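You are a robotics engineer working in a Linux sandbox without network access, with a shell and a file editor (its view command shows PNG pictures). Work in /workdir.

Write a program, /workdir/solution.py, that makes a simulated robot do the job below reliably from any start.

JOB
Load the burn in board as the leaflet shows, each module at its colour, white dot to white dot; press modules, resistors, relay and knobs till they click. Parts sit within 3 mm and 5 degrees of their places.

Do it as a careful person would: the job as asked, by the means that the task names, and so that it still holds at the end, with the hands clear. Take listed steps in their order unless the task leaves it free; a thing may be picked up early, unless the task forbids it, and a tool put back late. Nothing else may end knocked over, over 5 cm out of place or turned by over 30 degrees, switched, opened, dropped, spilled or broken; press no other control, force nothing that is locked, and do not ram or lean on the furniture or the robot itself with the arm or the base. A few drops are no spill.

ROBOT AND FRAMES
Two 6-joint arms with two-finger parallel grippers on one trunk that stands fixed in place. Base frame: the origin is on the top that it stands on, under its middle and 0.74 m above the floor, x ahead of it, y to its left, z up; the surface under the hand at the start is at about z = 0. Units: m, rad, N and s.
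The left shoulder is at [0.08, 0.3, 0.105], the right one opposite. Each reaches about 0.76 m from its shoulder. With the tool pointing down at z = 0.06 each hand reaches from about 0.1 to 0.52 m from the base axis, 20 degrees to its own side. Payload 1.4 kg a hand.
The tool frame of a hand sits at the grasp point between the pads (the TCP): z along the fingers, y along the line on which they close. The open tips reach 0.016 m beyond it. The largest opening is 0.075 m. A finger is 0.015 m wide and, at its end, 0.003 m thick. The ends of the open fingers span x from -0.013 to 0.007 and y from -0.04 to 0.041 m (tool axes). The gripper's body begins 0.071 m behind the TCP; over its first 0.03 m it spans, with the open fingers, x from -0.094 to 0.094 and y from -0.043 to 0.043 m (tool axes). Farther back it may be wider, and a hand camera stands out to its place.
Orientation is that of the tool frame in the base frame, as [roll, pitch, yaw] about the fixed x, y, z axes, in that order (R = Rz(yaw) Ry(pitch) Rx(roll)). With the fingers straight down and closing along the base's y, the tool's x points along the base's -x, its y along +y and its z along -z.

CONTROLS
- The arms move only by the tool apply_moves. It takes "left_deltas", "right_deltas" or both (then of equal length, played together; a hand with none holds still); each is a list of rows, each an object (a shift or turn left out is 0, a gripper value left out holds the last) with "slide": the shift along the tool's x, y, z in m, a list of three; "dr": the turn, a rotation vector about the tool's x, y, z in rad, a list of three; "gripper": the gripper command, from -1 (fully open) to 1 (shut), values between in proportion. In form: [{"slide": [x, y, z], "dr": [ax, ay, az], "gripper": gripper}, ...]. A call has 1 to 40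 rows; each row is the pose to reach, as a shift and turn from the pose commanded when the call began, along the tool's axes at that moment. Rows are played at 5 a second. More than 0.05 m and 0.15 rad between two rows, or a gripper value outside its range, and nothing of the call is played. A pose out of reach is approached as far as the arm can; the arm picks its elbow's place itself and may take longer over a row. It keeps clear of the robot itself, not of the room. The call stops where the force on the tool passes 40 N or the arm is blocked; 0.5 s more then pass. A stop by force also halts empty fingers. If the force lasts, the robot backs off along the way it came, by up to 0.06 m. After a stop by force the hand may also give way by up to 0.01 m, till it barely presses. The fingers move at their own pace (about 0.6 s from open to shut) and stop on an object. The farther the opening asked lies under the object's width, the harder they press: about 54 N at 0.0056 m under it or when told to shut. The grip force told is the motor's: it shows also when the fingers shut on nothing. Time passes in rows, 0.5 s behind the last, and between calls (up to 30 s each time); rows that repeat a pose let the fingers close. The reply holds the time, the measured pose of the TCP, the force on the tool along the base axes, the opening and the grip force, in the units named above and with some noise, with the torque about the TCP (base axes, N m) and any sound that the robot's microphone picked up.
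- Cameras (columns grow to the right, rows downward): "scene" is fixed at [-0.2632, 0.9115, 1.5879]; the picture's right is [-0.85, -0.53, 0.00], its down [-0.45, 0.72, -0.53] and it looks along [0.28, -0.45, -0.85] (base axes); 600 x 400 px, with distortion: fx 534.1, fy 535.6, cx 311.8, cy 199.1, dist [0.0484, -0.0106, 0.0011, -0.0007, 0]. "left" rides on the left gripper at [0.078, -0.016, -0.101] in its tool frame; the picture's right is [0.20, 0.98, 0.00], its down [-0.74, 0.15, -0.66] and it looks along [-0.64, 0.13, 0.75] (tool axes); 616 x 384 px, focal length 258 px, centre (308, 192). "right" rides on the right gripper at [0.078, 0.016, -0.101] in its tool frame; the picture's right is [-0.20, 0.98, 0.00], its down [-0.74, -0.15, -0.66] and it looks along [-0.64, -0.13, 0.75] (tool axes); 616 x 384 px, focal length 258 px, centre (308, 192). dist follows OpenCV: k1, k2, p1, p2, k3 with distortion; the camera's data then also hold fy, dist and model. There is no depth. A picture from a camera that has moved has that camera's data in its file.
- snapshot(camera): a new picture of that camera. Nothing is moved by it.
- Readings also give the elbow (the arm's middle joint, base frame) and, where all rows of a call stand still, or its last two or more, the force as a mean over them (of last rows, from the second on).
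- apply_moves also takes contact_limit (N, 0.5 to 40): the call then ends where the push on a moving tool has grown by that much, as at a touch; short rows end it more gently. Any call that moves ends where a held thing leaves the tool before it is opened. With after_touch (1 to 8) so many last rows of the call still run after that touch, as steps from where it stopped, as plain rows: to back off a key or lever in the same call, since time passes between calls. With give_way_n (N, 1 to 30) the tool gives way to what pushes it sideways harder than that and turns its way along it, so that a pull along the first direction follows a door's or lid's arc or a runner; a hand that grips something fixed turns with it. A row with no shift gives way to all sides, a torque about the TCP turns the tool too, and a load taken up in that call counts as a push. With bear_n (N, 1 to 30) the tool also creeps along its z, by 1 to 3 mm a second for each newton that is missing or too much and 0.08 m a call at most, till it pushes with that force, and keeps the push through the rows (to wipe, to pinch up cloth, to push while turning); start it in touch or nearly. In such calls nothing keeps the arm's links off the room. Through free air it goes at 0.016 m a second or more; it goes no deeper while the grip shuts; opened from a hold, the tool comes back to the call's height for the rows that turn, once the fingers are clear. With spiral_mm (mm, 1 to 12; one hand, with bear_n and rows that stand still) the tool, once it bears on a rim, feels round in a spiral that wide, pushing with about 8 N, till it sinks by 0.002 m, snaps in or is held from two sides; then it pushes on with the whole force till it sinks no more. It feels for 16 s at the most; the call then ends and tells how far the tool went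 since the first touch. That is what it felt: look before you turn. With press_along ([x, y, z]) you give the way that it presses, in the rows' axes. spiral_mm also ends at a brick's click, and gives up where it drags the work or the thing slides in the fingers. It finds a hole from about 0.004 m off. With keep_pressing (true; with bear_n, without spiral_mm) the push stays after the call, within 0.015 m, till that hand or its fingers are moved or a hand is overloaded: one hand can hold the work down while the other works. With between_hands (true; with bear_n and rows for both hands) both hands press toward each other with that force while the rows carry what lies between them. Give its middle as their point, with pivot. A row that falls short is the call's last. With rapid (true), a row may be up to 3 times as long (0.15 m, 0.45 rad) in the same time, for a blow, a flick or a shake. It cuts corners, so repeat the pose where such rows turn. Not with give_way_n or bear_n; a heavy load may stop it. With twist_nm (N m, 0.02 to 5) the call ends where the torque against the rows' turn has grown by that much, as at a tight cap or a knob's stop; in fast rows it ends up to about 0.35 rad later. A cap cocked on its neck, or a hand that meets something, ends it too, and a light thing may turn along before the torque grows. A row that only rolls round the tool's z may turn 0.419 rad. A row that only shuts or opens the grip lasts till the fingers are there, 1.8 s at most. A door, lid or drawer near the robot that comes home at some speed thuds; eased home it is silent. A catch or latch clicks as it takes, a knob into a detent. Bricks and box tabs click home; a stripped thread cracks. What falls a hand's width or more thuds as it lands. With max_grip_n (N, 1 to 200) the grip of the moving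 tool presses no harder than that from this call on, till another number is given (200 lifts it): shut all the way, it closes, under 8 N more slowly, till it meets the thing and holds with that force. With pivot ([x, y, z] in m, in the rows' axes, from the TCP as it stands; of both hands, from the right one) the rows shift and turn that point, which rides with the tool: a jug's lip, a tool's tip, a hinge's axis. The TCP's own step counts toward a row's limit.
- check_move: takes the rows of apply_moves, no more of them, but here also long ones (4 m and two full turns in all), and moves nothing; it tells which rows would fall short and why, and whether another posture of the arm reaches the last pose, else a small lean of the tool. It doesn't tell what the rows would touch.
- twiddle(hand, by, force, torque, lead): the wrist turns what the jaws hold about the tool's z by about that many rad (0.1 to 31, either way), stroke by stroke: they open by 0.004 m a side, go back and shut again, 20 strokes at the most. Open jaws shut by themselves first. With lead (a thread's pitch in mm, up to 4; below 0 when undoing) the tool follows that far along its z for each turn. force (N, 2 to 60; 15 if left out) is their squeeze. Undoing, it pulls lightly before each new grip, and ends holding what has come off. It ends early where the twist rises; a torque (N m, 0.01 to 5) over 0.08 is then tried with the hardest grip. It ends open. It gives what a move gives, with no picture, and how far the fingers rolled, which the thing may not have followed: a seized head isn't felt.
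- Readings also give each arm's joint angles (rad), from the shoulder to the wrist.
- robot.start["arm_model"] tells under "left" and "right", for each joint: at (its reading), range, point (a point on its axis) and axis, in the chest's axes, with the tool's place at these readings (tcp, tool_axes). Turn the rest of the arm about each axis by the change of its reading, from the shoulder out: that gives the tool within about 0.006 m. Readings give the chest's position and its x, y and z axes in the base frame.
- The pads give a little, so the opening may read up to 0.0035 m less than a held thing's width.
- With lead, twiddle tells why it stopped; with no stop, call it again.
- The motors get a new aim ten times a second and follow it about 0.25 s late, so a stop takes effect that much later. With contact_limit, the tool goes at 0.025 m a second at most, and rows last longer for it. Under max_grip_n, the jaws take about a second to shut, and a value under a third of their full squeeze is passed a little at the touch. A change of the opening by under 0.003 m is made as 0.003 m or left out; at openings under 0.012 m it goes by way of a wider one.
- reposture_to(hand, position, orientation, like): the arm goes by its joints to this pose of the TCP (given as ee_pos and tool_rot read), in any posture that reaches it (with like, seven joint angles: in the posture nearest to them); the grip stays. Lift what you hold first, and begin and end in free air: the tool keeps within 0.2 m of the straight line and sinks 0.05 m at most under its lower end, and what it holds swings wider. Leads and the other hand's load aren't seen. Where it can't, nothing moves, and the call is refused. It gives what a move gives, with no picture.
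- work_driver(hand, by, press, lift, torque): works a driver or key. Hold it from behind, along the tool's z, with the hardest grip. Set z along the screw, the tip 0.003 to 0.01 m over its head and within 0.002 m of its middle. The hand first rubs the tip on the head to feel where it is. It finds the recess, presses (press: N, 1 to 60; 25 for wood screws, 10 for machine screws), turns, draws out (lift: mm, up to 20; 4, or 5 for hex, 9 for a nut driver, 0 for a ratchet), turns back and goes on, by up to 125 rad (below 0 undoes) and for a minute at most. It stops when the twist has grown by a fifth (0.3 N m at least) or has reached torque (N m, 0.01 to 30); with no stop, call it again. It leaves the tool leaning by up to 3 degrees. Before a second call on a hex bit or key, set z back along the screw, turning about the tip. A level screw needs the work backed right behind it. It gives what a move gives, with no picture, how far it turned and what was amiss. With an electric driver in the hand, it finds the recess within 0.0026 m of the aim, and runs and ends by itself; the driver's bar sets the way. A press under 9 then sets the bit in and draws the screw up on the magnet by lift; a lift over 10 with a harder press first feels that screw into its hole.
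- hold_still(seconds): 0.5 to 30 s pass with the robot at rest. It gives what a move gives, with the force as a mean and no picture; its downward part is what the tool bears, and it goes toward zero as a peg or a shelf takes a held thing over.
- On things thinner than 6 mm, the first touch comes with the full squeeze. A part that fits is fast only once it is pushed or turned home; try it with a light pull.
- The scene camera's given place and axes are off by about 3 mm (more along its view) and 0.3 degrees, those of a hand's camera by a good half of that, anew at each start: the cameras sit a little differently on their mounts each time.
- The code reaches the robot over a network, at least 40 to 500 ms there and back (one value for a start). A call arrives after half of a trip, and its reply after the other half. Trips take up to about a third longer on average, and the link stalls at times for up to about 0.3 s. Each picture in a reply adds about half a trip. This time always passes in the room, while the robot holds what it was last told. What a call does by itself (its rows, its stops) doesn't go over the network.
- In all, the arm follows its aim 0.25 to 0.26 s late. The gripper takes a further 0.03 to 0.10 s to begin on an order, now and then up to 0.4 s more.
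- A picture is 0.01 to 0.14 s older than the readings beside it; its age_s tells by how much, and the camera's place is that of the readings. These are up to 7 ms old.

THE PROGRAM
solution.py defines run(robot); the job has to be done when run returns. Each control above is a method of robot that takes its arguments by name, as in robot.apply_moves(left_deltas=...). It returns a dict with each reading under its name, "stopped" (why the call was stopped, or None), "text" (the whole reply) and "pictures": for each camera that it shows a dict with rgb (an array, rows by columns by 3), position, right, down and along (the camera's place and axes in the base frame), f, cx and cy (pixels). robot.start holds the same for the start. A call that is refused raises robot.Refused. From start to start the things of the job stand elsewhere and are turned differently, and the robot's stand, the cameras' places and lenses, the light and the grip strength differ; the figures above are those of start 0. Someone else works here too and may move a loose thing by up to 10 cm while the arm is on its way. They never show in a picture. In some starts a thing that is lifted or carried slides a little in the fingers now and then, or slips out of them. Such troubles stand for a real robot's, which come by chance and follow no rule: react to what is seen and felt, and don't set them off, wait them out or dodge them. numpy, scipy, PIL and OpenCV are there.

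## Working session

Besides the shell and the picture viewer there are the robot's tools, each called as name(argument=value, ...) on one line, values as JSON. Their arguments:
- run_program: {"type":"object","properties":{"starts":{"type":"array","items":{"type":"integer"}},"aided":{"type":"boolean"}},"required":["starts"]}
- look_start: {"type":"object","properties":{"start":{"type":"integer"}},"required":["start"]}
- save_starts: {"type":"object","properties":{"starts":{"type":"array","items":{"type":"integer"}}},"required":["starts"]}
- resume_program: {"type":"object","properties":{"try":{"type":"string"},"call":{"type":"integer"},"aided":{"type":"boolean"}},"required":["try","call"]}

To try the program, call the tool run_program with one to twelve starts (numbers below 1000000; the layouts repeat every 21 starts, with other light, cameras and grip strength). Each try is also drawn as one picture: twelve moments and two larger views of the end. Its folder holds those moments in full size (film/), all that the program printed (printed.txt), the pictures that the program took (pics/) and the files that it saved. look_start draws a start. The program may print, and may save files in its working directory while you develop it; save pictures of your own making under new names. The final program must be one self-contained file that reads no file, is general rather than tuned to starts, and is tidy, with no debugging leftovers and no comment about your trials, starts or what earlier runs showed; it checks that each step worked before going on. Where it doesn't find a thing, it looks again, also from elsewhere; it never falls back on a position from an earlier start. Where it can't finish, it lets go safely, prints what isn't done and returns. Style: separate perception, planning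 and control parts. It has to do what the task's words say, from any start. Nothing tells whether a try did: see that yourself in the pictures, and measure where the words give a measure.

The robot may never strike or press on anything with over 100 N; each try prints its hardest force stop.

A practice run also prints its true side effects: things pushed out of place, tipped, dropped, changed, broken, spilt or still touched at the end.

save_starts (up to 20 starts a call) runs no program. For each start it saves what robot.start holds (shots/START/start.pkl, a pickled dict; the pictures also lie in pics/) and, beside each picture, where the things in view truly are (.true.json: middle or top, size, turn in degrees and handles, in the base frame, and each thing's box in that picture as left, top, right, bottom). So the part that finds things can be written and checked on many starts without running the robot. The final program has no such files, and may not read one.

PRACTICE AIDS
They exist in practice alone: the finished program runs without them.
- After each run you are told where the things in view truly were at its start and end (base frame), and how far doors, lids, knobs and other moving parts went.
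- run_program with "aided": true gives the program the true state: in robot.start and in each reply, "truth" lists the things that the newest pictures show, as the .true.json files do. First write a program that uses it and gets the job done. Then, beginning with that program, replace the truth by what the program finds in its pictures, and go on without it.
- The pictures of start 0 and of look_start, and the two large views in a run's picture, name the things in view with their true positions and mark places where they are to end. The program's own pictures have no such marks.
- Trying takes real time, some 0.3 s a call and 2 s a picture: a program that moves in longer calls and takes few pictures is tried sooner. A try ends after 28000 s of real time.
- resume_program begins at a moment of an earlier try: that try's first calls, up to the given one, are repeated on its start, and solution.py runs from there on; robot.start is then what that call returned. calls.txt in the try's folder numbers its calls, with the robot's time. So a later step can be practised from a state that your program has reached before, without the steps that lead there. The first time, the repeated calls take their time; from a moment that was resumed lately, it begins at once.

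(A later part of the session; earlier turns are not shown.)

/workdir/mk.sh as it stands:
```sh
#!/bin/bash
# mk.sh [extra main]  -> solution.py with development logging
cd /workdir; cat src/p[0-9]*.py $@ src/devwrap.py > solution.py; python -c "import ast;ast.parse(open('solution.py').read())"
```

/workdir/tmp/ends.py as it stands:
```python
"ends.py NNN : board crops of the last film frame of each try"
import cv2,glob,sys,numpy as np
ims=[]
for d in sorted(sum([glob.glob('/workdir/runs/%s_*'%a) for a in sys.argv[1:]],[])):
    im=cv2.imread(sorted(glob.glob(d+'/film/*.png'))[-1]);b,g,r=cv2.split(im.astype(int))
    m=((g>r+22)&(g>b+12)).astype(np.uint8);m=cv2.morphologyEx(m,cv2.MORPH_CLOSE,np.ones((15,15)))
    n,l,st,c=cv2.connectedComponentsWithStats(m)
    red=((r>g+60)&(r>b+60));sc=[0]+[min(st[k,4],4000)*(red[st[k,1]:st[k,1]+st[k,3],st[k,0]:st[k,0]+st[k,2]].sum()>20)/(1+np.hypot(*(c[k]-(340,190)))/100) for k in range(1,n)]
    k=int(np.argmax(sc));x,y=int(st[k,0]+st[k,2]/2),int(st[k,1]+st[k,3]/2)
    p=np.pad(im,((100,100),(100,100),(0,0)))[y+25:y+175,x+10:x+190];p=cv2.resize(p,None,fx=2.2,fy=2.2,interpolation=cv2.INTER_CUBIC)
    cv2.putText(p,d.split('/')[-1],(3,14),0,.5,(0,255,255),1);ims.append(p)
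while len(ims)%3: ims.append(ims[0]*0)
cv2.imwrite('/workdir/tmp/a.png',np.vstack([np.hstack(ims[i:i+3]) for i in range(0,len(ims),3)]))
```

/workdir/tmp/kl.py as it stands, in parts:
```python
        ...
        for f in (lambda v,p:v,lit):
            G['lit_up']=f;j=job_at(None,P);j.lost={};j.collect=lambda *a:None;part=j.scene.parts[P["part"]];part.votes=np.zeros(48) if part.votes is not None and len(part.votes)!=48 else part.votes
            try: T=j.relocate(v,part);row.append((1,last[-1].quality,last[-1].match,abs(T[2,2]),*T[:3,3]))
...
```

View /workdir/tmp/a.png

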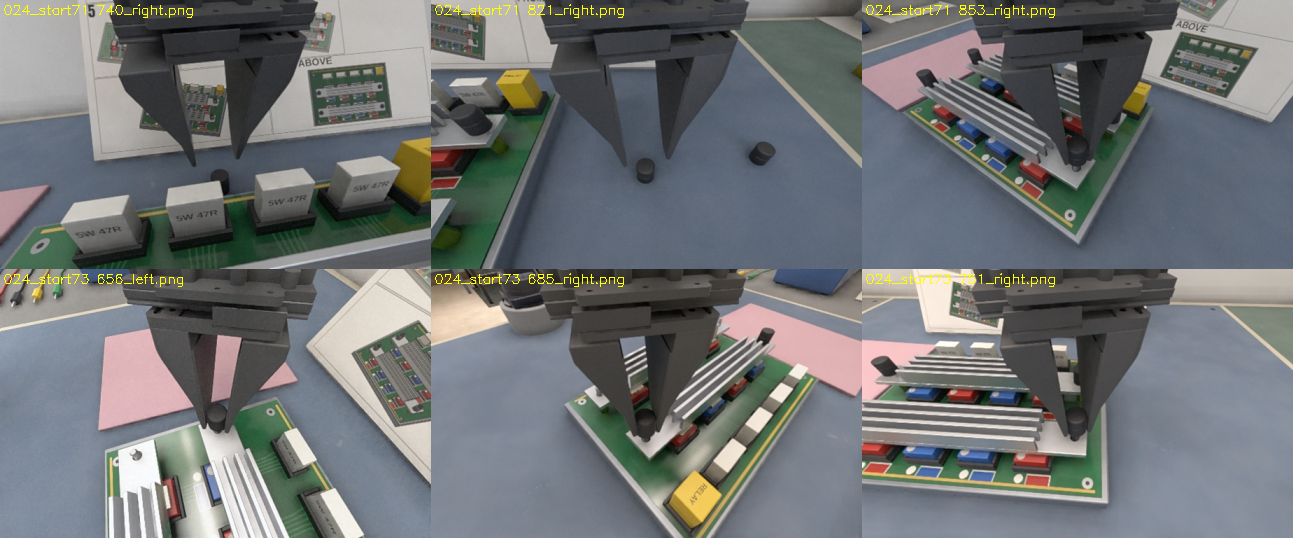

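```bash
cd /workdir && grep -n "votes" src/p5b_parts.py tmp/rp.py | head -20; grep -n "def job_at" -A22 tmp/rp.py
```

```text
src/p5b_parts.py:5:    """A part as it was last seen; votes tell which of the ways that look alike its print speaks for."""
src/p5b_parts.py:9:    votes: np.ndarray = 0.0
src/p5b_parts.py:13:        votes = self.votes + np.zeros(len(self.kind.same_look))
src/p5b_parts.py:14:        return self.kind.same_look[votes > votes.max() - 1]
src/p5b_parts.py:22:        return place @ self.kind.same_use @ inverse(self.kind.same_look[np.argmax(self.votes)])
src/p5b_parts.py:406:def hole_votes(view, T, blockers):
src/p5b_parts.py:408:    votes = []
src/p5b_parts.py:418:        votes.append(vote)
src/p5b_parts.py:419:    return np.repeat(votes, len(KNOB.same_use))
src/p5b_parts.py:422:def print_votes(view, kind, T, blockers=()):
src/p5b_parts.py:424:    votes, lettering = np.zeros(len(kind.same_look)), kind.lettering
src/p5b_parts.py:426:        return hole_votes(view, T, blockers)
src/p5b_parts.py:428:        return votes
src/p5b_parts.py:443:            votes[k] += vote * ramp(detail, 0.25, 0.9) * shown.mean()
src/p5b_parts.py:444:    return votes
src/p5b_parts.py:456:        part.votes = part.votes + print_votes(view, part.kind, fit.pose, blockers)
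tmp/rp.py:8:    sc.parts=[Part(KN[k],T,m,v,s) for (k,T,m,s),v in zip(P['parts'],P['allvotes'])]
4:def job_at(L,P):
5-    arms={h:types.SimpleNamespace(hand=h,calibration=Calibration(h),angles=P['angles'][h],opening=WIDEST) for h in HANDS}
6-    for h in HANDS: arms[h].calibration.terms=P['terms'][h];arms[h].calibration.shunned=list(P['shunned'][h])
7-    sc=Scene(arms);sc.board,sc.leaflet,sc.mat,sc.bench=P['board'],P['leaflet'],P['mat'],P['bench'];sc.slack=0;sc.surveyed=True
8-    sc.parts=[Part(KN[k],T,m,v,s) for (k,T,m,s),v in zip(P['parts'],P['allvotes'])]
9-    j=Job.__new__(Job);j.arms=arms;j.scene=sc
10-    return j
11-def plans(run):
12-    f=f'/workdir/tmp/plans_{run}.pkl'
13-    if not os.path.exists(f): pickle.dump([e for e in loadlog(run)['log'] if e['kind']=='plan'],open(f,'wb'))
14-    return pickle.load(open(f,'rb'))
15-def show(j,part):
16-    t=j.terrains()[None];im=np.clip(t.heights/0.05,0,1)**.6*255;im=cv2.cvtColor(im.astype(np.uint8),cv2.COLOR_GRAY2BGR)
17-    c=((part.pose[:2,3]-t.CORNER)/MM).astype(int);cv2.circle(im,(int(c[1]),int(c[0])),25,(0,0,255),1)
18-    for h in HANDS: c=((ARM_BASE[h][:2]-t.CORNER)/MM).astype(int);cv2.circle(im,(int(c[1]),int(c[0])),5,(0,255,0),-1)
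19-    cv2.imwrite('/workdir/tmp/a.png',cv2.resize(im[::-1,::-1],None,fx=.7,fy=.7,interpolation=cv2.INTER_AREA))
20-if __name__=='__main__':
21-    P=[e for e in plans(sys.argv[1]) if e['n']>=int(sys.argv[2])][0];j=job_at(None,P);part=j.scene.parts[P['part']]
22-    seat=P['seat'] and Seat(P['seat'],part.kind,P['seatpose']);t0=time.time();t=j.plan(part,seat,part.pose[:3,3])
23-    print(P['n'],part.kind.name,part.pose.round(3),t and (t.hand,t.cost),time.time()-t0);show(j,part)
```

```bash
cd /workdir && sed -i 's/part.votes=np.zeros(48) if part.votes is not None and len(part.votes)!=48 else part.votes/part.votes=part.votes if np.size(part.votes)==48 else np.zeros(48)/' tmp/kl.py && (timeout 550 python tmp/kl.py 025_start72 $(ls runs | grep -E "^(022)") > tmp/o1 2>&1 &  timeout 550 python tmp/kl.py $(ls runs | grep -E "^(018|019)") > tmp/o2 2>&1 ; wait); tail -n 30 tmp/o1; tail -n 30 tmp/o2
```

```text
022_start59 710 old 0 q0.00 m-0.84 up0.0 new 0 q0.00 m-0.84 up0.0 d0.0
022_start59 742 old 1 q0.57 m0.77 up1.0 new 1 q0.58 m0.71 up1.0 d1.0
022_start59 767 old 1 q0.58 m0.81 up1.0 new 1 q0.65 m0.72 up1.0 d0.0
022_start60 893 old 1 q0.52 m0.90 up1.0 new 1 q0.56 m0.89 up1.0 d0.0
022_start64 738 old 1 q0.79 m0.90 up1.0 new 1 q0.83 m0.77 up1.0 d1.8
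022_start65 741 old 1 q0.53 m0.75 up1.0 new 1 q0.61 m0.68 up1.0 d0.1
022_start65 814 old 0 q0.02 m-0.91 up0.0 new 0 q0.03 m-0.91 up0.0 d0.0
38 q [[0.56, 0.6], [0.77, 0.8]] m [[0.65, 0.62], [0.77, 0.72]]
018_start50 676 old 1 q0.69 m0.80 up1.0 new 1 q0.73 m0.57 up1.0 d1.8
018_start50 678 old 1 q0.57 m0.90 up1.0 new 1 q0.67 m0.87 up1.0 d0.0
019_start51 379 old 1 q0.52 m0.65 up0.0 new 1 q0.52 m0.49 up0.0 d0.0
019_start51 788 old 0 q0.24 m-0.95 up0.0 new 0 q0.23 m-0.95 up0.0 d0.0
019_start51 823 old 1 q0.50 m0.48 up0.2 new 1 q0.50 m0.48 up0.2 d0.0
019_start51 826 old 0 q0.28 m0.87 up0.0 new 0 q0.28 m0.87 up0.0 d0.0
019_start51 829 old 0 q0.00 m0.00 up0.0 new 0 q0.00 m0.00 up0.0 d0.0
019_start52 358 old 1 q0.53 m0.92 up0.0 new 1 q0.53 m0.92 up0.0 d0.0
019_start52 881 old 0 q0.49 m0.92 up0.0 new 1 q0.53 m0.86 up0.0 d227.1
019_start52 1298 old 1 q0.52 m0.91 up1.0 new 1 q0.52 m0.91 up1.0 d0.0
019_start53 343 old 0 q0.23 m0.91 up0.0 new 0 q0.23 m0.91 up0.0 d0.0
019_start53 704 old 0 q0.26 m0.76 up0.0 new 0 q0.26 m0.76 up0.0 d0.0
019_start53 871 old 0 q0.43 m0.72 up0.0 new 0 q0.43 m0.72 up0.0 d0.0
019_start54 287 old 0 q0.29 m0.83 up0.0 new 0 q0.29 m0.83 up0.0 d0.0
019_start54 355 old 0 q0.44 m0.60 up0.0 new 0 q0.44 m0.60 up0.0 d0.0
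019_start54 474 old 1 q0.59 m0.73 up0.0 new 1 q0.61 m0.72 up0.0 d0.0
019_start54 491 old 1 q0.67 m0.90 up0.0 new 1 q0.74 m0.81 up0.0 d1.8
115 q [[0.6, 0.64], [0.77, 0.78]] m [[0.45, 0.45], [0.73, 0.69]]
```

```bash
cd /workdir && grep -n "def is_sure" -A8 src/*.py; grep -n "def merit" -A5 src/p*.py; ./mk.sh; python tmp/undef.py; ./fin.sh; cp solution.py final_v2.py; wc solution.py; cat fin.sh; head -40 solution.py
```

```text
src/p5b_parts.py:274:def is_sure(fit):
src/p5b_parts.py-275-    return is_traced(fit) and merit(fit) > 0.6
src/p5b_parts.py-276-
src/p5b_parts.py-277-
src/p5b_parts.py-278-def distance_to(part, point):
src/p5b_parts.py-279-    return np.linalg.norm(np.maximum(np.abs(apply(inverse(part.pose), point)) - part.kind.half, 0))
src/p5b_parts.py-280-
src/p5b_parts.py-281-
src/p5b_parts.py-282-def overlaps(part, other):
src/p5b_parts.py:259:def merit(fit):
src/p5b_parts.py-260-    return fit.quality + fit.match
src/p5b_parts.py-261-
src/p5b_parts.py-262-
src/p5b_parts.py-263-def best_fit(fits, head_start=0.0):
src/p5b_parts.py-264-    """The best of rival fits in one picture, where explaining more of it counts; the first may get a head start."""
undefined set()
unused []
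write-only attributes set()
unknown attributes set()
  2772  17060 139212 solution.py
#!/bin/bash
cd /workdir; cat src/p[0-9]*.py > solution.py; python -c "import ast;ast.parse(open('solution.py').read())"
"""Loads the burn in board as its leaflet shows.

The order is the leaflet's: resistors, relay, back row of modules, front row, heat sinks, knobs.
The file has four parts: geometry and models, perception, planning, control.
"""
import contextlib
import copy
import itertools
import re
from dataclasses import dataclass, field, replace
from functools import lru_cache

import cv2
import numpy as np
from scipy.optimize import least_squares
from scipy.spatial import ConvexHull
from scipy.spatial.transform import Rotation

MM = 1e-3
DEG = np.pi / 180
HANDS = ("left", "right")
SIDE = {"left": 1, "right": -1}
UP = np.array([0.0, 0.0, 1.0])


# ======================================================================================
# Geometry: rigid poses as 4 x 4 matrices
# ======================================================================================

def pose(rotation=None, position=(0, 0, 0)):
    rotation = np.eye(3) if rotation is None else rotation
    T = np.tile(np.eye(4), np.broadcast_shapes(np.shape(rotation)[:-2], np.shape(position)[:-1]) + (1, 1))
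    T[..., :3, :3], T[..., :3, 3] = rotation, position
    return T


def shift(x=0.0, y=0.0, z=0.0):
    return pose(None, (x, y, z))
```

run_program(starts=[93,77,78,79,80,81])

```text
start 93: the program ran to its end; ended at 1994 s after 1180 calls; force stops 0; side effects: none; picture: runs/026_start93/film.png
truly, at the start (base frame, m): heat sink middle [0.38, -0.219, 0.011], turned 0.0 degrees; heat sink middle [0.263, -0.439, 0.011], turned -130.0 degrees; red hybrid module middle [0.312, 0.337, 0.009], turned -102.0 degrees; blue hybrid module middle [0.285, 0.167, 0.015], turned -90.0 degrees; blue hybrid module middle [0.386, 0.256, 0.015], turned 168.0 degrees; red hybrid module middle [0.426, 0.195, 0.015], turned -46.0 degrees; blue hybrid module middle [0.488, 0.144, 0.015], turned -94.0 degrees; red hybrid module middle [0.551, 0.322, 0.009], turned 7.0 degrees; blue hybrid module middle [0.325, 0.226, 0.015], turned -165.0 degrees; red hybrid module middle [0.348, 0.167, 0.015], turned -90.0 degrees; load resistor middle [0.479, 0.101, 0.006], turned 24.0 degrees; load resistor middle [0.1, 0.05, 0.006], turned 44.0 degrees; load resistor middle [0.203, 0.154, 0.006], turned -5.0 degrees; load resistor middle [0.345, 0.387, 0.006], turned 74.0 degrees; push knob middle [0.216, 0.075, 0.009], turned 33.0 degrees; push knob middle [0.623, -0.332, 0.009], turned -48.0 degrees
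truly, at the end (base frame, m): heat sink middle [0.362, -0.03, 0.052], turned 90.0 degrees; heat sink middle [0.294, -0.03, 0.052], turned -90.0 degrees; red hybrid module middle [0.294, 0.042, 0.033], turned -90.0 degrees; blue hybrid module middle [0.362, -0.054, 0.033], turned -90.0 degrees; blue hybrid module middle [0.362, 0.042, 0.033], turned -90.0 degrees; red hybrid module middle [0.362, -0.102, 0.033], turned -90.0 degrees; blue hybrid module middle [0.294, -0.054, 0.033], turned -90.0 degrees; red hybrid module middle [0.362, -0.006, 0.033], turned -90.0 degrees; blue hybrid module middle [0.294, -0.006, 0.033], turned -90.0 degrees; load resistor middle [0.418, -0.054, 0.038], turned 90.0 degrees; load resistor middle [0.418, -0.102, 0.038], turned -89.0 degrees; load resistor middle [0.418, -0.006, 0.038], turned 91.0 degrees; load resistor middle [0.418, 0.042, 0.038], turned -90.0 degrees; push knob middle [0.362, 0.078, 0.056], turned -17.0 degrees; push knob middle [0.362, -0.138, 0.056], turned -96.0 degrees; push knob middle [0.294, 0.078, 0.056], turned 147.0 degrees
resistor 1: the resistor does not go in
the board is loaded

start 77: the program ran to its end; ended at 1498 s after 735 calls; force stops 0; side effects: none; picture: runs/026_start77/film.png
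truly, at the start (base frame, m): heat sink middle [0.384, -0.213, 0.011], turned 0.0 degrees; heat sink middle [0.357, -0.316, 0.011], turned -8.0 degrees; red hybrid module middle [0.348, 0.225, 0.015], turned -90.0 degrees; blue hybrid module middle [0.285, 0.167, 0.015], turned -90.0 degrees; blue hybrid module middle [0.411, 0.225, 0.015], turned 90.0 degrees; red hybrid module middle [0.411, 0.167, 0.015], turned -90.0 degrees; blue hybrid module middle [0.467, 0.179, 0.015], turned -90.0 degrees; red hybrid module middle [0.668, 0.262, 0.009], turned 108.0 degrees; blue hybrid module middle [0.285, 0.225, 0.015], turned -90.0 degrees; red hybrid module middle [0.348, 0.167, 0.015], turned -90.0 degrees; load resistor middle [0.189, 0.069, 0.006], turned 103.0 degrees; load resistor middle [0.528, 0.361, 0.006], turned -39.0 degrees; load resistor middle [0.369, 0.369, 0.006], turned -28.0 degrees; load resistor middle [0.486, 0.096, 0.006], turned -167.0 degrees; push knob middle [0.207, -0.37, 0.009], turned 76.0 degrees; push knob middle [0.19, -0.159, 0.009], turned 63.0 degrees
truly, at the end (base frame, m): heat sink middle [0.362, -0.03, 0.052], turned 90.0 degrees; heat sink middle [0.294, -0.03, 0.052], turned 90.0 degrees; red hybrid module middle [0.362, -0.006, 0.033], turned -90.0 degrees; blue hybrid module middle [0.294, -0.054, 0.033], turned -90.0 degrees; blue hybrid module middle [0.294, -0.006, 0.033], turned -90.0 degrees; red hybrid module middle [0.294, -0.102, 0.033], turned -90.0 degrees; blue hybrid module middle [0.362, -0.054, 0.033], turned -90.0 degrees; red hybrid module middle [0.294, 0.042, 0.033], turned -90.0 degrees; blue hybrid module middle [0.362, 0.042, 0.033], turned -90.0 degrees; red hybrid module middle [0.362, -0.102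, 0.033], turned -89.0 degrees; load resistor middle [0.418, -0.102, 0.038], turned -90.0 degrees; load resistor middle [0.418, -0.006, 0.038], turned -90.0 degrees; load resistor middle [0.418, 0.042, 0.038], turned -90.0 degrees; load resistor middle [0.394, -0.049, 0.034], turned -96.0 degrees; push knob middle [0.294, 0.078, 0.056], turned -43.0 degrees; push knob middle [0.362, 0.078, 0.056], turned -81.0 degrees
red module 3: no clear way for the left arm
the board is loaded

start 78: the program ran to its end; ended at 1380 s after 714 calls; force stops 0; side effects: none; picture: runs/026_start78/film.png
truly, at the start (base frame, m): heat sink middle [0.483, -0.126, 0.011], turned 95.0 degrees; heat sink middle [0.293, -0.221, 0.011], turned 10.0 degrees; red hybrid module middle [0.304, 0.301, 0.015], turned 44.0 degrees; blue hybrid module middle [0.271, 0.161, 0.015], turned -92.0 degrees; blue hybrid module middle [0.354, 0.374, 0.009], turned 20.0 degrees; red hybrid module middle [0.401, 0.188, 0.015], turned -1.0 degrees; blue hybrid module middle [0.46, 0.153, 0.015], turned -92.0 degrees; red hybrid module middle [0.543, 0.299, 0.009], turned -159.0 degrees; blue hybrid module middle [0.273, 0.219, 0.015], turned -92.0 degrees; red hybrid module middle [0.334, 0.158, 0.015], turned -92.0 degrees; load resistor middle [0.48, 0.039, 0.006], turned 5.0 degrees; load resistor middle [0.206, 0.024, 0.006], turned -109.0 degrees; load resistor middle [0.271, 0.389, 0.006], turned -164.0 degrees; load resistor middle [0.498, 0.22, 0.01], turned 21.0 degrees; push knob middle [0.214, -0.045, 0.009], turned 142.0 degrees; push knob middle [0.448, -0.352, 0.009], turned 76.0 degrees
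truly, at the end (base frame, m): heat sink middle [0.362, -0.03, 0.052], turned -90.0 degrees; heat sink middle [0.294, -0.03, 0.052], turned 90.0 degrees; red hybrid module middle [0.294, 0.042, 0.033], turned -90.0 degrees; blue hybrid module middle [0.362, -0.054, 0.033], turned -90.0 degrees; blue hybrid module middle [0.362, 0.042, 0.033], turned -90.0 degrees; red hybrid module middle [0.362, -0.102, 0.033], turned -90.0 degrees; blue hybrid module middle [0.294, -0.054, 0.033], turned -89.0 degrees; red hybrid module middle [0.362, -0.006, 0.033], turned -90.0 degrees; blue hybrid module middle [0.294, -0.006, 0.033], turned -90.0 degrees; red hybrid module middle [0.294, -0.102, 0.033], turned -90.0 degrees; load resistor middle [0.418, -0.054, 0.038], turned -91.0 degrees; load resistor middle [0.418, -0.102, 0.038], turned -90.0 degrees; load resistor middle [0.418, 0.042, 0.038], turned 90.0 degrees; load resistor middle [0.418, -0.006, 0.038], turned 90.0 degrees; push knob middle [0.362, 0.078, 0.056], turned -139.0 degrees; push knob middle [0.362, -0.138, 0.056], turned 106.0 degrees
relay 1: the right arm fell short: row 16 (row 16: the arm would meet the robot's body; short by 0.002 m and 0.07 rad)
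knob 2: the knob in the fingers and the board do not both show
the board is loaded

start 79: the program ran to its end; ended at 1606 s after 852 calls; force stops 0; side effects: none; picture: runs/026_start79/film.png
truly, at the start (base frame, m): heat sink middle [0.332, -0.258, 0.011], turned 5.0 degrees; heat sink middle [0.37, -0.369, 0.011], turned 3.0 degrees; red hybrid module middle [0.298, 0.175, 0.015], turned -90.0 degrees; blue hybrid module middle [0.091, 0.031, 0.009], turned -36.0 degrees; blue hybrid module middle [0.361, 0.175, 0.015], turned 90.0 degrees; red hybrid module middle [0.361, 0.117, 0.015], turned -90.0 degrees; blue hybrid module middle [0.431, 0.042, 0.009], turned 96.0 degrees; red hybrid module middle [0.424, 0.175, 0.015], turned 90.0 degrees; blue hybrid module middle [0.066, 0.148, 0.009], turned -138.0 degrees; red hybrid module middle [0.298, 0.117, 0.015], turned -90.0 degrees; load resistor middle [0.312, 0.267, 0.01], turned -1.0 degrees; load resistor middle [0.437, -0.068, 0.006], turned -157.0 degrees; load resistor middle [0.13, -0.072, 0.006], turned 100.0 degrees; push knob middle [0.132, -0.144, 0.009], turned -12.0 degrees; push knob middle [0.267, -0.452, 0.009], turned 56.0 degrees; push knob middle [0.439, -0.113, 0.009], turned -114.0 degrees
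truly, at the end (base frame, m): heat sink middle [0.312, -0.081, 0.052], turned 90.0 degrees; heat sink middle [0.243, -0.079, 0.052], turned 90.0 degrees; red hybrid module middle [0.244, -0.008, 0.033], turned -90.0 degrees; blue hybrid module middle [0.312, -0.104, 0.033], turned -90.0 degrees; blue hybrid module middle [0.312, -0.008, 0.033], turned -90.0 degrees; red hybrid module middle [0.244, -0.152, 0.033], turned -90.0 degrees; blue hybrid module middle [0.244, -0.104, 0.033], turned -90.0 degrees; red hybrid module middle [0.312, -0.056, 0.033], turned -90.0 degrees; blue hybrid module middle [0.244, -0.056, 0.033], turned -90.0 degrees; red hybrid module middle [0.312, -0.152, 0.033], turned -90.0 degrees; load resistor middle [0.368, -0.008, 0.038], turned 90.0 degrees; load resistor middle [0.368, -0.056, 0.038], turned -91.0 degrees; load resistor middle [0.368, -0.152, 0.038], turned -91.0 degrees; load resistor middle [0.368, -0.104, 0.038], turned -90.0 degrees; push knob middle [0.244, 0.028, 0.056], turned 3.0 degrees; push knob middle [0.244, -0.188, 0.056], turned 129.0 degrees
resistor 3: the part has slipped from the left hand
the board is loaded

start 80: the program ran to its end; ended at 1334 s after 776 calls; force stops 0; side effects: none; picture: runs/026_start80/film.png
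truly, at the start (base frame, m): heat sink middle [0.34, -0.198, 0.011], turned -8.0 degrees; heat sink middle [0.264, -0.295, 0.011], turned -1.0 degrees; red hybrid module middle [0.423, 0.367, 0.009], turned 22.0 degrees; blue hybrid module middle [0.285, 0.167, 0.015], turned -90.0 degrees; blue hybrid module middle [0.411, 0.225, 0.015], turned 90.0 degrees; red hybrid module middle [0.411, 0.167, 0.015], turned -90.0 degrees; blue hybrid module middle [0.482, 0.144, 0.015], turned -148.0 degrees; red hybrid module middle [0.498, 0.21, 0.015], turned 7.0 degrees; blue hybrid module middle [0.264, 0.237, 0.015], turned -1.0 degrees; red hybrid module middle [0.348, 0.167, 0.015], turned -90.0 degrees; load resistor middle [0.63, 0.272, 0.006], turned -3.0 degrees; load resistor middle [0.593, 0.216, 0.006], turned -155.0 degrees; load resistor middle [0.152, 0.029, 0.006], turned 150.0 degrees; push knob middle [0.449, -0.387, 0.009], turned 108.0 degrees; push knob middle [0.172, -0.02, 0.009], turned 173.0 degrees; push knob middle [0.213, -0.443, 0.009], turned -155.0 degrees
truly, at the end (base frame, m): heat sink middle [0.362, -0.031, 0.052], turned 90.0 degrees; heat sink middle [0.295, -0.031, 0.052], turned 90.0 degrees; red hybrid module middle [0.294, 0.042, 0.033], turned -90.0 degrees; blue hybrid module middle [0.362, -0.054, 0.033], turned -90.0 degrees; blue hybrid module middle [0.294, -0.006, 0.033], turned -90.0 degrees; red hybrid module middle [0.294, -0.102, 0.033], turned -90.0 degrees; blue hybrid module middle [0.294, -0.054, 0.033], turned -90.0 degrees; red hybrid module middle [0.362, -0.006, 0.033], turned -90.0 degrees; blue hybrid module middle [0.362, 0.042, 0.033], turned -90.0 degrees; red hybrid module middle [0.362, -0.102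, 0.033], turned -90.0 degrees; load resistor middle [0.418, -0.006, 0.038], turned 90.0 degrees; load resistor middle [0.418, -0.054, 0.038], turned 90.0 degrees; load resistor middle [0.418, -0.102, 0.038], turned -90.0 degrees; load resistor middle [0.418, 0.042, 0.038], turned 90.0 degrees; push knob middle [0.362, -0.138, 0.056], turned 107.0 degrees; push knob middle [0.362, 0.078, 0.056], turned -89.0 degrees
resistor 2: the right arm fell short: row 3 (row 3: the arm would meet the robot's body; short by 0.003 m and 0.0 rad)
resistor 4: the left arm fell short: row 1 (row 1: the arm would meet the robot's body; short by 0.007 m and 0.017 rad)
resistor 4: the left arm fell short: row 1 (row 1: the arm would meet the robot's body; short by 0.005 m and 0.0 rad)
the board is loaded

start 81: the program ran to its end; ended at 1581 s after 759 calls; force stops 0; side effects: none; picture: runs/026_start81/film.png
truly, at the start (base frame, m): heat sink middle [0.356, -0.225, 0.011], turned -1.0 degrees; heat sink middle [0.189, -0.447, 0.011], turned -179.0 degrees; red hybrid module middle [0.392, 0.282, 0.015], turned 52.0 degrees; blue hybrid module middle [0.208, 0.006, 0.009], turned -106.0 degrees; blue hybrid module middle [0.411, 0.225, 0.015], turned 90.0 degrees; red hybrid module middle [0.411, 0.167, 0.015], turned -90.0 degrees; blue hybrid module middle [0.469, 0.134, 0.013], turned 177.0 degrees; red hybrid module middle [0.661, 0.235, 0.009], turned -123.0 degrees; blue hybrid module middle [0.2, 0.151, 0.009], turned 175.0 degrees; red hybrid module middle [0.348, 0.167, 0.015], turned -90.0 degrees; load resistor middle [0.38, 0.369, 0.006], turned 86.0 degrees; load resistor middle [0.496, 0.074, 0.006], turned -68.0 degrees; load resistor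 middle [0.598, 0.281, 0.006], turned -132.0 degrees; load resistor middle [0.345, 0.221, 0.012], turned 135.0 degrees; push knob middle [0.481, -0.337, 0.009], turned 13.0 degrees; push knob middle [0.324, -0.374, 0.009], turned -45.0 degrees
truly, at the end (base frame, m): heat sink middle [0.362, -0.031, 0.052], turned 90.0 degrees; heat sink middle [0.294, -0.029, 0.052], turned -90.0 degrees; red hybrid module middle [0.362, -0.102, 0.033], turned -90.0 degrees; blue hybrid module middle [0.294, -0.054, 0.033], turned -90.0 degrees; blue hybrid module middle [0.362, 0.042, 0.033], turned -90.0 degrees; red hybrid module middle [0.294, 0.042, 0.033], turned -90.0 degrees; blue hybrid module middle [0.362, -0.054, 0.033], turned -90.0 degrees; red hybrid module middle [0.362, -0.006, 0.033], turned -90.0 degrees; blue hybrid module middle [0.294, -0.006, 0.033], turned -90.0 degrees; red hybrid module middle [0.294, -0.102, 0.033], turned -90.0 degrees; load resistor middle [0.418, 0.042, 0.038], turned -90.0 degrees; load resistor middle [0.418, -0.102, 0.038], turned 90.0 degrees; load resistor middle [0.418, -0.006, 0.038], turned -90.0 degrees; load resistor middle [0.418, -0.054, 0.038], turned 90.0 degrees; push knob middle [0.294, 0.078, 0.056], turned 97.0 degrees; push knob middle [0.294, -0.138, 0.056], turned -6.0 degrees
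resistor 3: the resistor is not where it was
red module 1: something lies where the red module was to be set down
red module 1: something lies where the red module was to be set down
red module 3: the red module is not where it was
red module 3: the red module is not where it was
the board is loaded
```

```bash
cd /workdir && ls runs/026_start77; ls runs/026_start77/pics | wc -l; cat runs/026_start77/printed.txt; head -c 1500 runs/026_start77/calls.txt; grep -n -i "click\|thud" runs/026_start77/calls.txt | cut -c1-200 | head -50; python tmp/ends.py 026
```

```text
calls.txt
film
film.png
pics
printed.txt
solution.py
220
red module 3: no clear way for the left arm
the board is loaded
1 1.0 s reposture_to
2 3.8 s apply_moves
3 4.8 s reposture_to
4 7.6 s apply_moves
5 11.4 s apply_moves
6 11.7 s snapshot
7 20.2 s apply_moves
8 20.6 s snapshot
9 25.2 s apply_moves
10 25.5 s snapshot
11 34.5 s apply_moves
12 34.9 s snapshot
13 44.9 s apply_moves
14 45.2 s snapshot
15 48.4 s apply_moves
16 48.7 s snapshot
17 51.5 s apply_moves
18 51.9 s snapshot
19 58.0 s apply_moves
20 58.3 s snapshot
21 61.2 s apply_moves
22 61.7 s snapshot
23 64.5 s apply_moves
24 64.8 s snapshot
25 68.1 s apply_moves
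26 68.5 s snapshot
27 72.5 s apply_moves
28 79.8 s apply_moves
29 80.1 s snapshot
30 88.5 s apply_moves
31 88.8 s snapshot
32 94.7 s apply_moves
33 95.0 s snapshot
34 104.1 s apply_moves
35 104.5 s snapshot
36 112.7 s apply_moves
37 113.0 s snapshot
38 120.8 s apply_moves
39 121.1 s snapshot
40 124.0 s apply_moves
41 124.4 s snapshot
42 127.7 s apply_moves
43 128.0 s snapshot
44 132.1 s apply_moves
45 132.4 s snapshot
46 138.1 s apply_moves
47 138.4 s snapshot
48 140.9 s apply_moves
49 141.2 s snapshot
50 159.9 s apply_moves
51 163.1 s apply_moves
52 163.3 s snapshot
53 166.5 s apply_moves
54 167.7 s apply_moves
55 169.7 s apply_moves
56 171.3 s apply_moves
57 173.6 s apply_moves
58 179.1 s apply_moves
59 179.4 s snapshot
60 182.5 s apply_moves
61 184.0 s apply_moves
62 186.3 s apply_moves
63 191.4 s apply_moves
64 191.8 s snapshot
65 193.8 s apply_moves
66 195.0 s apply_moves
67 197.4 s apply_moves
68 198.7 s apply_moves
69 199.8 s apply_moves
70 201.5 s apply_moves
71 203.6 
```

View /workdir/tmp/a.png

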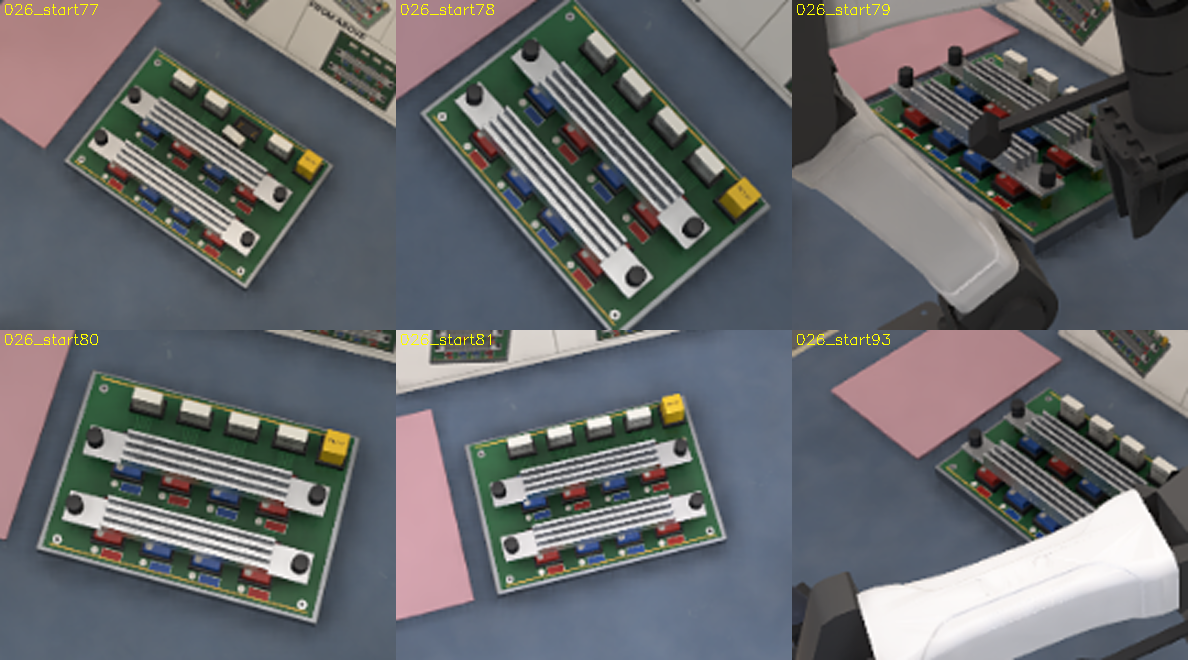

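```bash
cd /workdir && ls runs/026_start77/pics | grep png | tr '\n' ' '; cat > tmp/sheet.py <<'E'
import sys,cv2,os,numpy as np
run,a,b=sys.argv[1],int(sys.argv[2]),int(sys.argv[3]);s=float(sys.argv[4]) if len(sys.argv)>4 else .5
d=f'/workdir/runs/{run}/pics';fs=[f for f in sorted(os.listdir(d),key=lambda f:int(f.split('_')[0])) if f.endswith('png') and a<=int(f.split('_')[0])<=b]
ims=[]
for f in fs:
    im=cv2.resize(cv2.imread(d+'/'+f),(int(616*s),int(384*s)),interpolation=cv2.INTER_AREA);cv2.putText(im,f,(2,12),0,.45,(0,255,255),1);ims.append(im)
n=max(1,int(1600/(616*s)))
while len(ims)%n: ims.append(ims[0]*0)
cv2.imwrite('/workdir/tmp/a.png',np.vstack([np.hstack(ims[i:i+n]) for i in range(0,len(ims),n)]))
E
python tmp/sheet.py 026_start77 100 290
```

```text
000_left.png 000_right.png 000_scene.png 007_left.png 010_left.png 012_left.png 016_left.png 019_left.png 021_left.png 024_left.png 027_left.png 029_left.png 032_left.png 034_left.png 039_right.png 042_right.png 045_right.png 048_right.png 051_right.png 054_right.png 056_right.png 059_right.png 061_right.png 064_right.png 066_right.png 070_left.png 079_left.png 085_left.png 095_left.png 098_left.png 109_left.png 117_left.png 122_left.png 130_left.png 133_left.png 145_left.png 154_left.png 160_left.png 171_left.png 179_left.png 191_left.png 198_left.png 204_left.png 213_left.png 220_right.png 229_right.png 233_right.png 249_right.png 259_right.png 264_right.png 273_right.png 278_right.png 286_right.png 294_right.png 312_left.png 321_left.png 323_left.png 337_left.png 344_left.png 347_left.png 357_left.png 367_left.png 375_left.png 392_left.png 402_left.png 409_right.png 416_right.png 424_right.png 442_left.png 444_left.png 454_left.png 462_right.png 469_right.png 476_right.png 494_right.png 497_left.png 506_left.png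 512_left.png 517_left.png 527_left.png 535_left.png 539_left.png 549_left.png 555_left.png 563_left.png 578_right.png 584_right.png 592_right.png 604_right.png 606_right.png 612_right.png 620_right.png 630_right.png 643_right.png 655_right.png 663_right.png 675_right.png 678_left.png 688_left.png 691_left.png 703_right.png 713_right.png 721_right.png 733_right.png 743_right.png 749_right.png 759_right.png 761_right.png 773_right.png 781_right.png 
```

View /workdir/tmp/a.png

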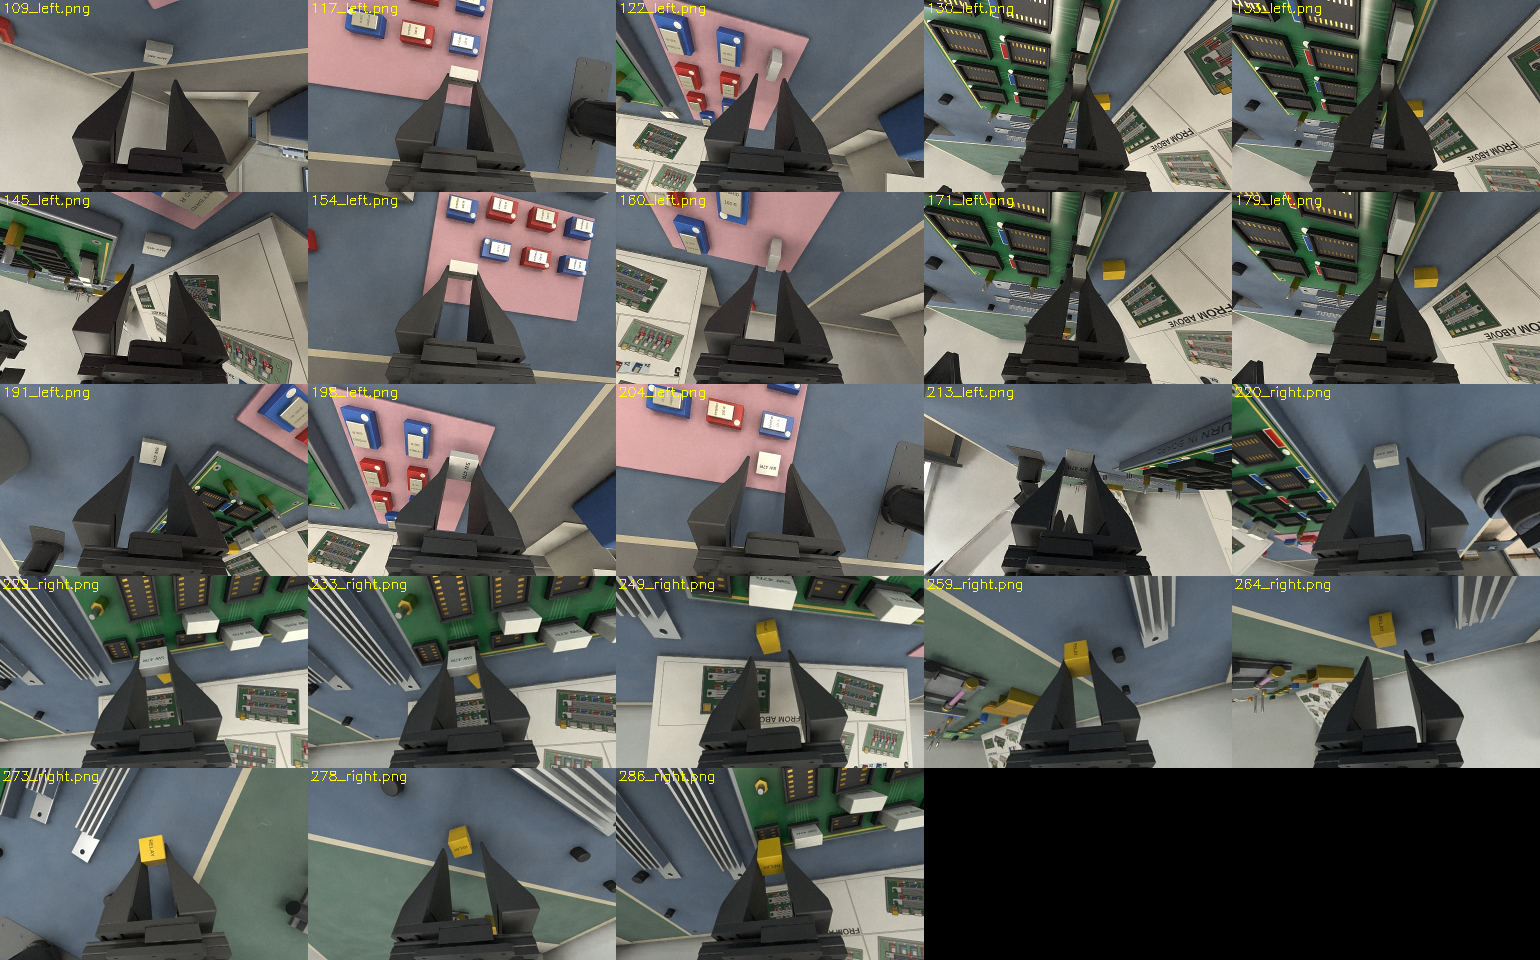

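```bash
cd /workdir && sed -n 115,182p runs/026_start77/calls.txt | awk '{printf "%s %s %s | ", $1,$2,$4}'; echo; python tmp/sheet.py 026_start77 171 179 1.25; ls runs/026_start77/pics | head -12; cat runs/026_start77/pics/179_left.json; cat src/p8_arm.py
```

```text
115 296.2 apply_moves | 116 301.0 apply_moves | 117 301.3 snapshot | 118 304.1 apply_moves | 119 306.2 apply_moves | 120 307.4 apply_moves | 121 308.7 apply_moves | 122 310.3 apply_moves | 123 312.4 apply_moves | 124 320.8 apply_moves | 125 321.1 snapshot | 126 324.2 apply_moves | 127 325.9 apply_moves | 128 328.1 apply_moves | 129 333.4 apply_moves | 130 333.7 snapshot | 131 335.9 apply_moves | 132 337.2 apply_moves | 133 339.7 apply_moves | 134 340.9 apply_moves | 135 342.1 apply_moves | 136 343.3 apply_moves | 137 344.9 apply_moves | 138 346.9 apply_moves | 139 352.3 apply_moves | 140 352.6 snapshot | 141 354.8 apply_moves | 142 356.1 apply_moves | 143 357.4 apply_moves | 144 358.8 apply_moves | 145 360.0 apply_moves | 146 361.3 apply_moves | 147 362.5 apply_moves | 148 362.9 snapshot | 149 364.7 apply_moves | 150 365.9 apply_moves | 151 367.9 apply_moves | 152 369.5 apply_moves | 153 371.4 apply_moves | 154 373.0 apply_moves | 155 375.1 apply_moves | 156 376.5 apply_moves | 157 378.5 apply_moves | 158 383.4 apply_moves | 159 383.8 snapshot | 160 386.1 apply_moves | 161 388.1 apply_moves | 162 389.7 apply_moves | 163 392.0 apply_moves | 164 396.6 apply_moves | 165 396.9 snapshot | 166 400.0 apply_moves | 167 401.7 apply_moves | 168 403.9 apply_moves | 169 409.6 apply_moves | 170 409.9 snapshot | 171 412.3 apply_moves | 172 413.5 apply_moves | 173 415.6 apply_moves | 174 416.8 apply_moves | 175 418.5 apply_moves | 176 420.7 apply_moves | 177 429.6 apply_moves | 178 430.8 apply_moves | 179 431.1 snapshot |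 180 434.2 apply_moves | 181 436.7 apply_moves | 182 438.9 apply_moves | 
000_left.json
000_left.png
000_right.json
000_right.png
000_scene.json
000_scene.png
007_left.json
007_left.png
010_left.json
010_left.png
012_left.json
012_left.png
{"position": [0.4048, 0.0536, 0.1317], "right": [0.9809, 0.1838, -0.0634], "down": [0.1499, -0.5072, 0.8487], "along": [0.1238, -0.8421, -0.525], "f": 258.4, "cx": 308.0, "cy": 192.0, "age_s": 0.031}

# ======================================================================================
# Control: one arm
# ======================================================================================

SOUNDS = {"snap": 1, "click": 1, "pop": -1}


class Trouble(Exception):
    """A step did not go as planned."""


class Stuck(Trouble):
    """Nothing can be done for a seat as things stand."""


# A fit or a plan that has no solution is a setback like any other.
SETBACKS = (Trouble, ValueError, IndexError, cv2.error)


def read_pose(reply, hand):
    return pose(Rotation.from_euler("xyz", reply[hand + "_tool_rot"]).as_matrix(), reply[hand + "_ee_pos"])


class Arm:
    """Moves one arm through its joints, making up for their friction and their softness."""

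    STIFFNESS = np.array([80.0, 80, 80, 10, 10, 10])
    JERK = np.array([2.0, 3, 3, 2.5, 2.5, 2.5]) * 1e-3
    BACKLASH = 3e-3

    def __init__(self, robot, hand):
        self.robot, self.hand = robot, hand
        self.calibration = Calibration(hand)
        self.friction = np.array([6.5, 17, 16, 12.5, 13, 10.5]) * 1e-3
        self.sag = np.array([0, -2, -3, 0, 0, 0]) * 1e-3
        self.angles = joint_angles(hand, read_pose(robot.start, hand))
        self.sense = np.zeros(6)
        self.command, self.astray, self.hemmed_in, self.partner = self.angles, True, False, None
        self.mounts = []
        self.mount, self.gain = CAMERA_MOUNT[hand], np.ones(3)
        self.clicks = 0
        self.read(robot.start)

    @property
    def tool(self):
        return self.calibration.tool(self.angles, self.sense)

    def read(self, reply, by_way_of=()):
        self.reading = read_pose(reply, self.hand)
        for angles in [*by_way_of, joint_angles(self.hand, self.reading)]:
            self.sense = np.clip(self.sense + (angles - self.angles) / self.BACKLASH, -1, 1)
            self.angles = angles
        self.opening = reply[self.hand + "_opening"]
        self.clicks += sum(SOUNDS.get(word, 0) for word in re.findall(r"\w+", str(reply.get("heard"))))

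    def snapshot(self):
        """A picture from the hand's camera."""
        picture = self.robot.snapshot(camera=self.hand)["pictures"][self.hand]
        told = camera_pose(picture)
        self.mounts.append(to_vector(inverse(self.reading @ CAMERA_MOUNT[self.hand]) @ told))
        given = CAMERA_MOUNT[self.hand] @ from_vector(np.median(self.mounts, axis=0))
        return HandView(picture, self, joint_angles(self.hand, told @ inverse(given)))

    def take_command(self):
        """Sets the commanded pose to the present one, so that it is known exactly."""
        reading = chain(self.hand, np.clip(self.angles, JOINT_LOW + 0.02, JOINT_HIGH - 0.02))[0]
        try:
            self.read(self.robot.reposture_to(hand=self.hand, position=reading[:3, 3].tolist(),
                                              orientation=Rotation.from_matrix(reading[:3, :3]).as_euler("xyz").tolist()))
        except self.robot.Refused:
            return
        self.command, self.astray = joint_angles(self.hand, reading), False

    def halt(self, reply):
        """Takes note of a move that was cut short; a stop resets the commands of both arms."""
        for arm in (self, self.partner) if reply["stopped"] else (self,):
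            arm.read(reply)
            arm.command, arm.astray = arm.angles.copy(), True

    def send(self, commands, opening=None, by_way_of=()):
        """Plays a row for each set of commanded joint angles."""
        commands = np.clip(commands, JOINT_LOW + 0.003, JOINT_HIGH - 0.003)
        for first in range(0, len(commands), 40):
            batch = commands[first:first + 40]
            moves = to_vector(inverse(chain(self.hand, self.command)[0]) @ chain(self.hand, batch)[0])
            rows = [{"slide": move[:3].tolist(), "dr": move[3:].tolist()} for move in moves]
            if opening is not None:
                rows[0]["gripper"] = float(np.clip(1 - 2 * opening / WIDEST, -1, 1))
            try:
                reply = self.robot.apply_moves(**{self.hand + "_deltas": rows})
            except self.robot.Refused as refusal:
                raise Trouble(f"a move of the {self.hand} arm was refused: {refusal}")
            short = " ".join(str(value) for name, value in reply.items() if "out of reach" in name)
            self.hemmed_in = bool(short)
            if reply["stopped"] or short:
                self.halt(reply)
                self.calibration.shunned += [batch[min(int(row), len(batch)) - 1] for row in re.findall(r"row (\d+)", short)[:1]]
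                if "left the tool" in str(reply["stopped"]):
                    raise Trouble(f"the part has slipped from the {self.hand} hand")
                raise Trouble(f"the {self.hand} arm fell short: {reply['stopped'] or short}")
            self.read(reply, by_way_of if first + 40 >= len(commands) else ())
            self.command = batch[-1]

    def lead(self, direction):
        """How far the command has to run ahead of the joints for them to turn this way."""
        return self.sag + self.friction * direction

    def follow(self, path, pace, opening):
        """Goes along closely spaced joint angles and eases to a stop; a pace of 1 is the fastest."""
        directions, direction = [], np.zeros(6)
        for step in np.diff(path, axis=0):
            share = np.abs(step) / max(np.abs(step).max(), 1e-9)
            direction = np.where(share > 0, np.sign(step) * np.minimum(share * 40, 1), direction)
            directions.append(direction)
        commands = path[1:] + self.lead(np.array(directions))
        commands = np.vstack([self.command, path[0] + self.lead(0.7 * directions[0]), commands])
        tools = chain(self.hand, commands)[0]
        distance, angle = gap(tools[:-1], tools[1:])
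        planned = chain(self.hand, path)[0]
        travel, swing = gap(planned[:-1], planned[1:])
        slow = np.r_[0, np.maximum(travel / 0.04, swing / 0.12)] / pace
        rows = np.r_[0, np.cumsum(np.maximum(np.maximum(distance / 0.044, angle / 0.135), slow) + 1e-9)]
        braking = min(1.0, rows[-1] / 2)
        count = int(np.ceil(rows[-1] + braking))
        times = np.arange(1, count + 1) * (rows[-1] + braking) / count
        late = np.maximum(times - (rows[-1] - braking), 0)
        marks = times - late ** 2 / (4 * braking)
        commands = np.array([np.interp(marks, rows, joint) for joint in commands.T]).T
        self.send(np.vstack([commands, commands[[-1, -1]]]), opening, path[1:-1])

    def fly(self, path, pace=1.0, opening=None):
        """Follows a route through free air."""
        if self.astray:
            self.take_command()
        self.follow(path, pace, opening)

    def glide(self, target, pace=0.4, opening=None):
        """Moves the tool straight to a pose."""
        path = tool_line(self.calibration, self.tool, target)
        if joint_room(path).min() < 0:
            raise Trouble(f"the {self.hand} arm cannot reach there")
        backlash = -self.calibration.terms[2] * np.clip((path[-1] - path[0]) / self.BACKLASH, -1, 1)
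        self.follow(path + np.linspace(self.angles - path[0], backlash, len(path)), pace, opening)

    def set_fingers(self, opening):
        self.send(np.tile(self.command, (3, 1)), opening)

    def strain(self, point, force):
        """The extra command with which the arm pushes straight down at a point."""
        return point_jacobian(self.hand, self.angles, point) @ -UP * force / self.STIFFNESS

    def ease_to(self, command):
        distance, angle = gap(*chain(self.hand, np.array([self.command, command]))[0])
        rows = 2 + int(max(distance / 0.025, angle / 0.08))
        self.send(np.vstack([np.linspace(self.command, command, rows + 1)[1:], command, command]))

    def press(self, point, rest, most):
        """Pushes down at a point, harder and harder until something clicks, and eases back to the command rest."""
        clicks = self.clicks
        with contextlib.suppress(Trouble):
            for force in np.arange(12, most + 1, 5.5):
                if self.clicks == clicks:
                    self.ease_to(rest + self.strain(point, force))
            self.ease_to(rest)

    def rise(self, height, way=UP):
        """Lifts the tool in a straight line, as far as the joints allow."""
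        for lift in height * np.array([1, 0.6, 0.3]):
            target = pose(None, lift * way) @ self.tool
            if joint_room(tool_line(self.calibration, self.tool, target)).min() > 0:
                return self.glide(target, 0.3)

    def nudge(self, change):
        """Turns some joints a little and leaves the others without strain."""
        direction = np.sign(change)
        change = change - self.calibration.terms[2] * (direction - self.sense) * np.abs(direction)
        ahead = (self.command - self.angles - self.sag) * direction
        lead = self.sag + direction * np.clip(ahead, self.friction, 3 * self.friction)
        self.send(np.tile(self.angles + change + lead, (2, 1)))

    def settle(self, target, points, tolerance, tries=6, upward=0.5):
        """Steers until points that ride with the tool are within tolerance of where the target puts them.

        Every joint that turns jerks a little, so each step uses only those that are worth it.
        """
        weights = np.array([1, 1, upward])
        for _ in range(tries):
            tool = self.tool
            now = apply(tool, points)
            miss = (apply(target, points) - now) * weights
            twist = to_vector(target @ inverse(tool))[3:] * 0.02
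            if np.linalg.norm(miss, axis=1).max() < tolerance:
                return True
            J = (point_jacobian(self.hand, self.angles, now) * weights).swapaxes(1, 2).reshape(-1, 6)
            J = np.vstack([J / len(points) ** 0.5, chain(self.hand, self.angles)[2].T * 0.02])
            wanted = np.r_[miss.ravel() / len(points) ** 0.5, twist]
            options = []
            for used in itertools.product((0, 1), repeat=6):
                change = np.linalg.solve((J * used).T @ (J * used) + np.eye(6) * 1e-4, (J * used).T @ wanted)
                left = np.square(wanted - J @ change).sum() + np.square(J * used * self.JERK).sum()
                options.append((left, change))
            self.nudge(min(options[1:], key=lambda option: option[0])[1])
        return False
```

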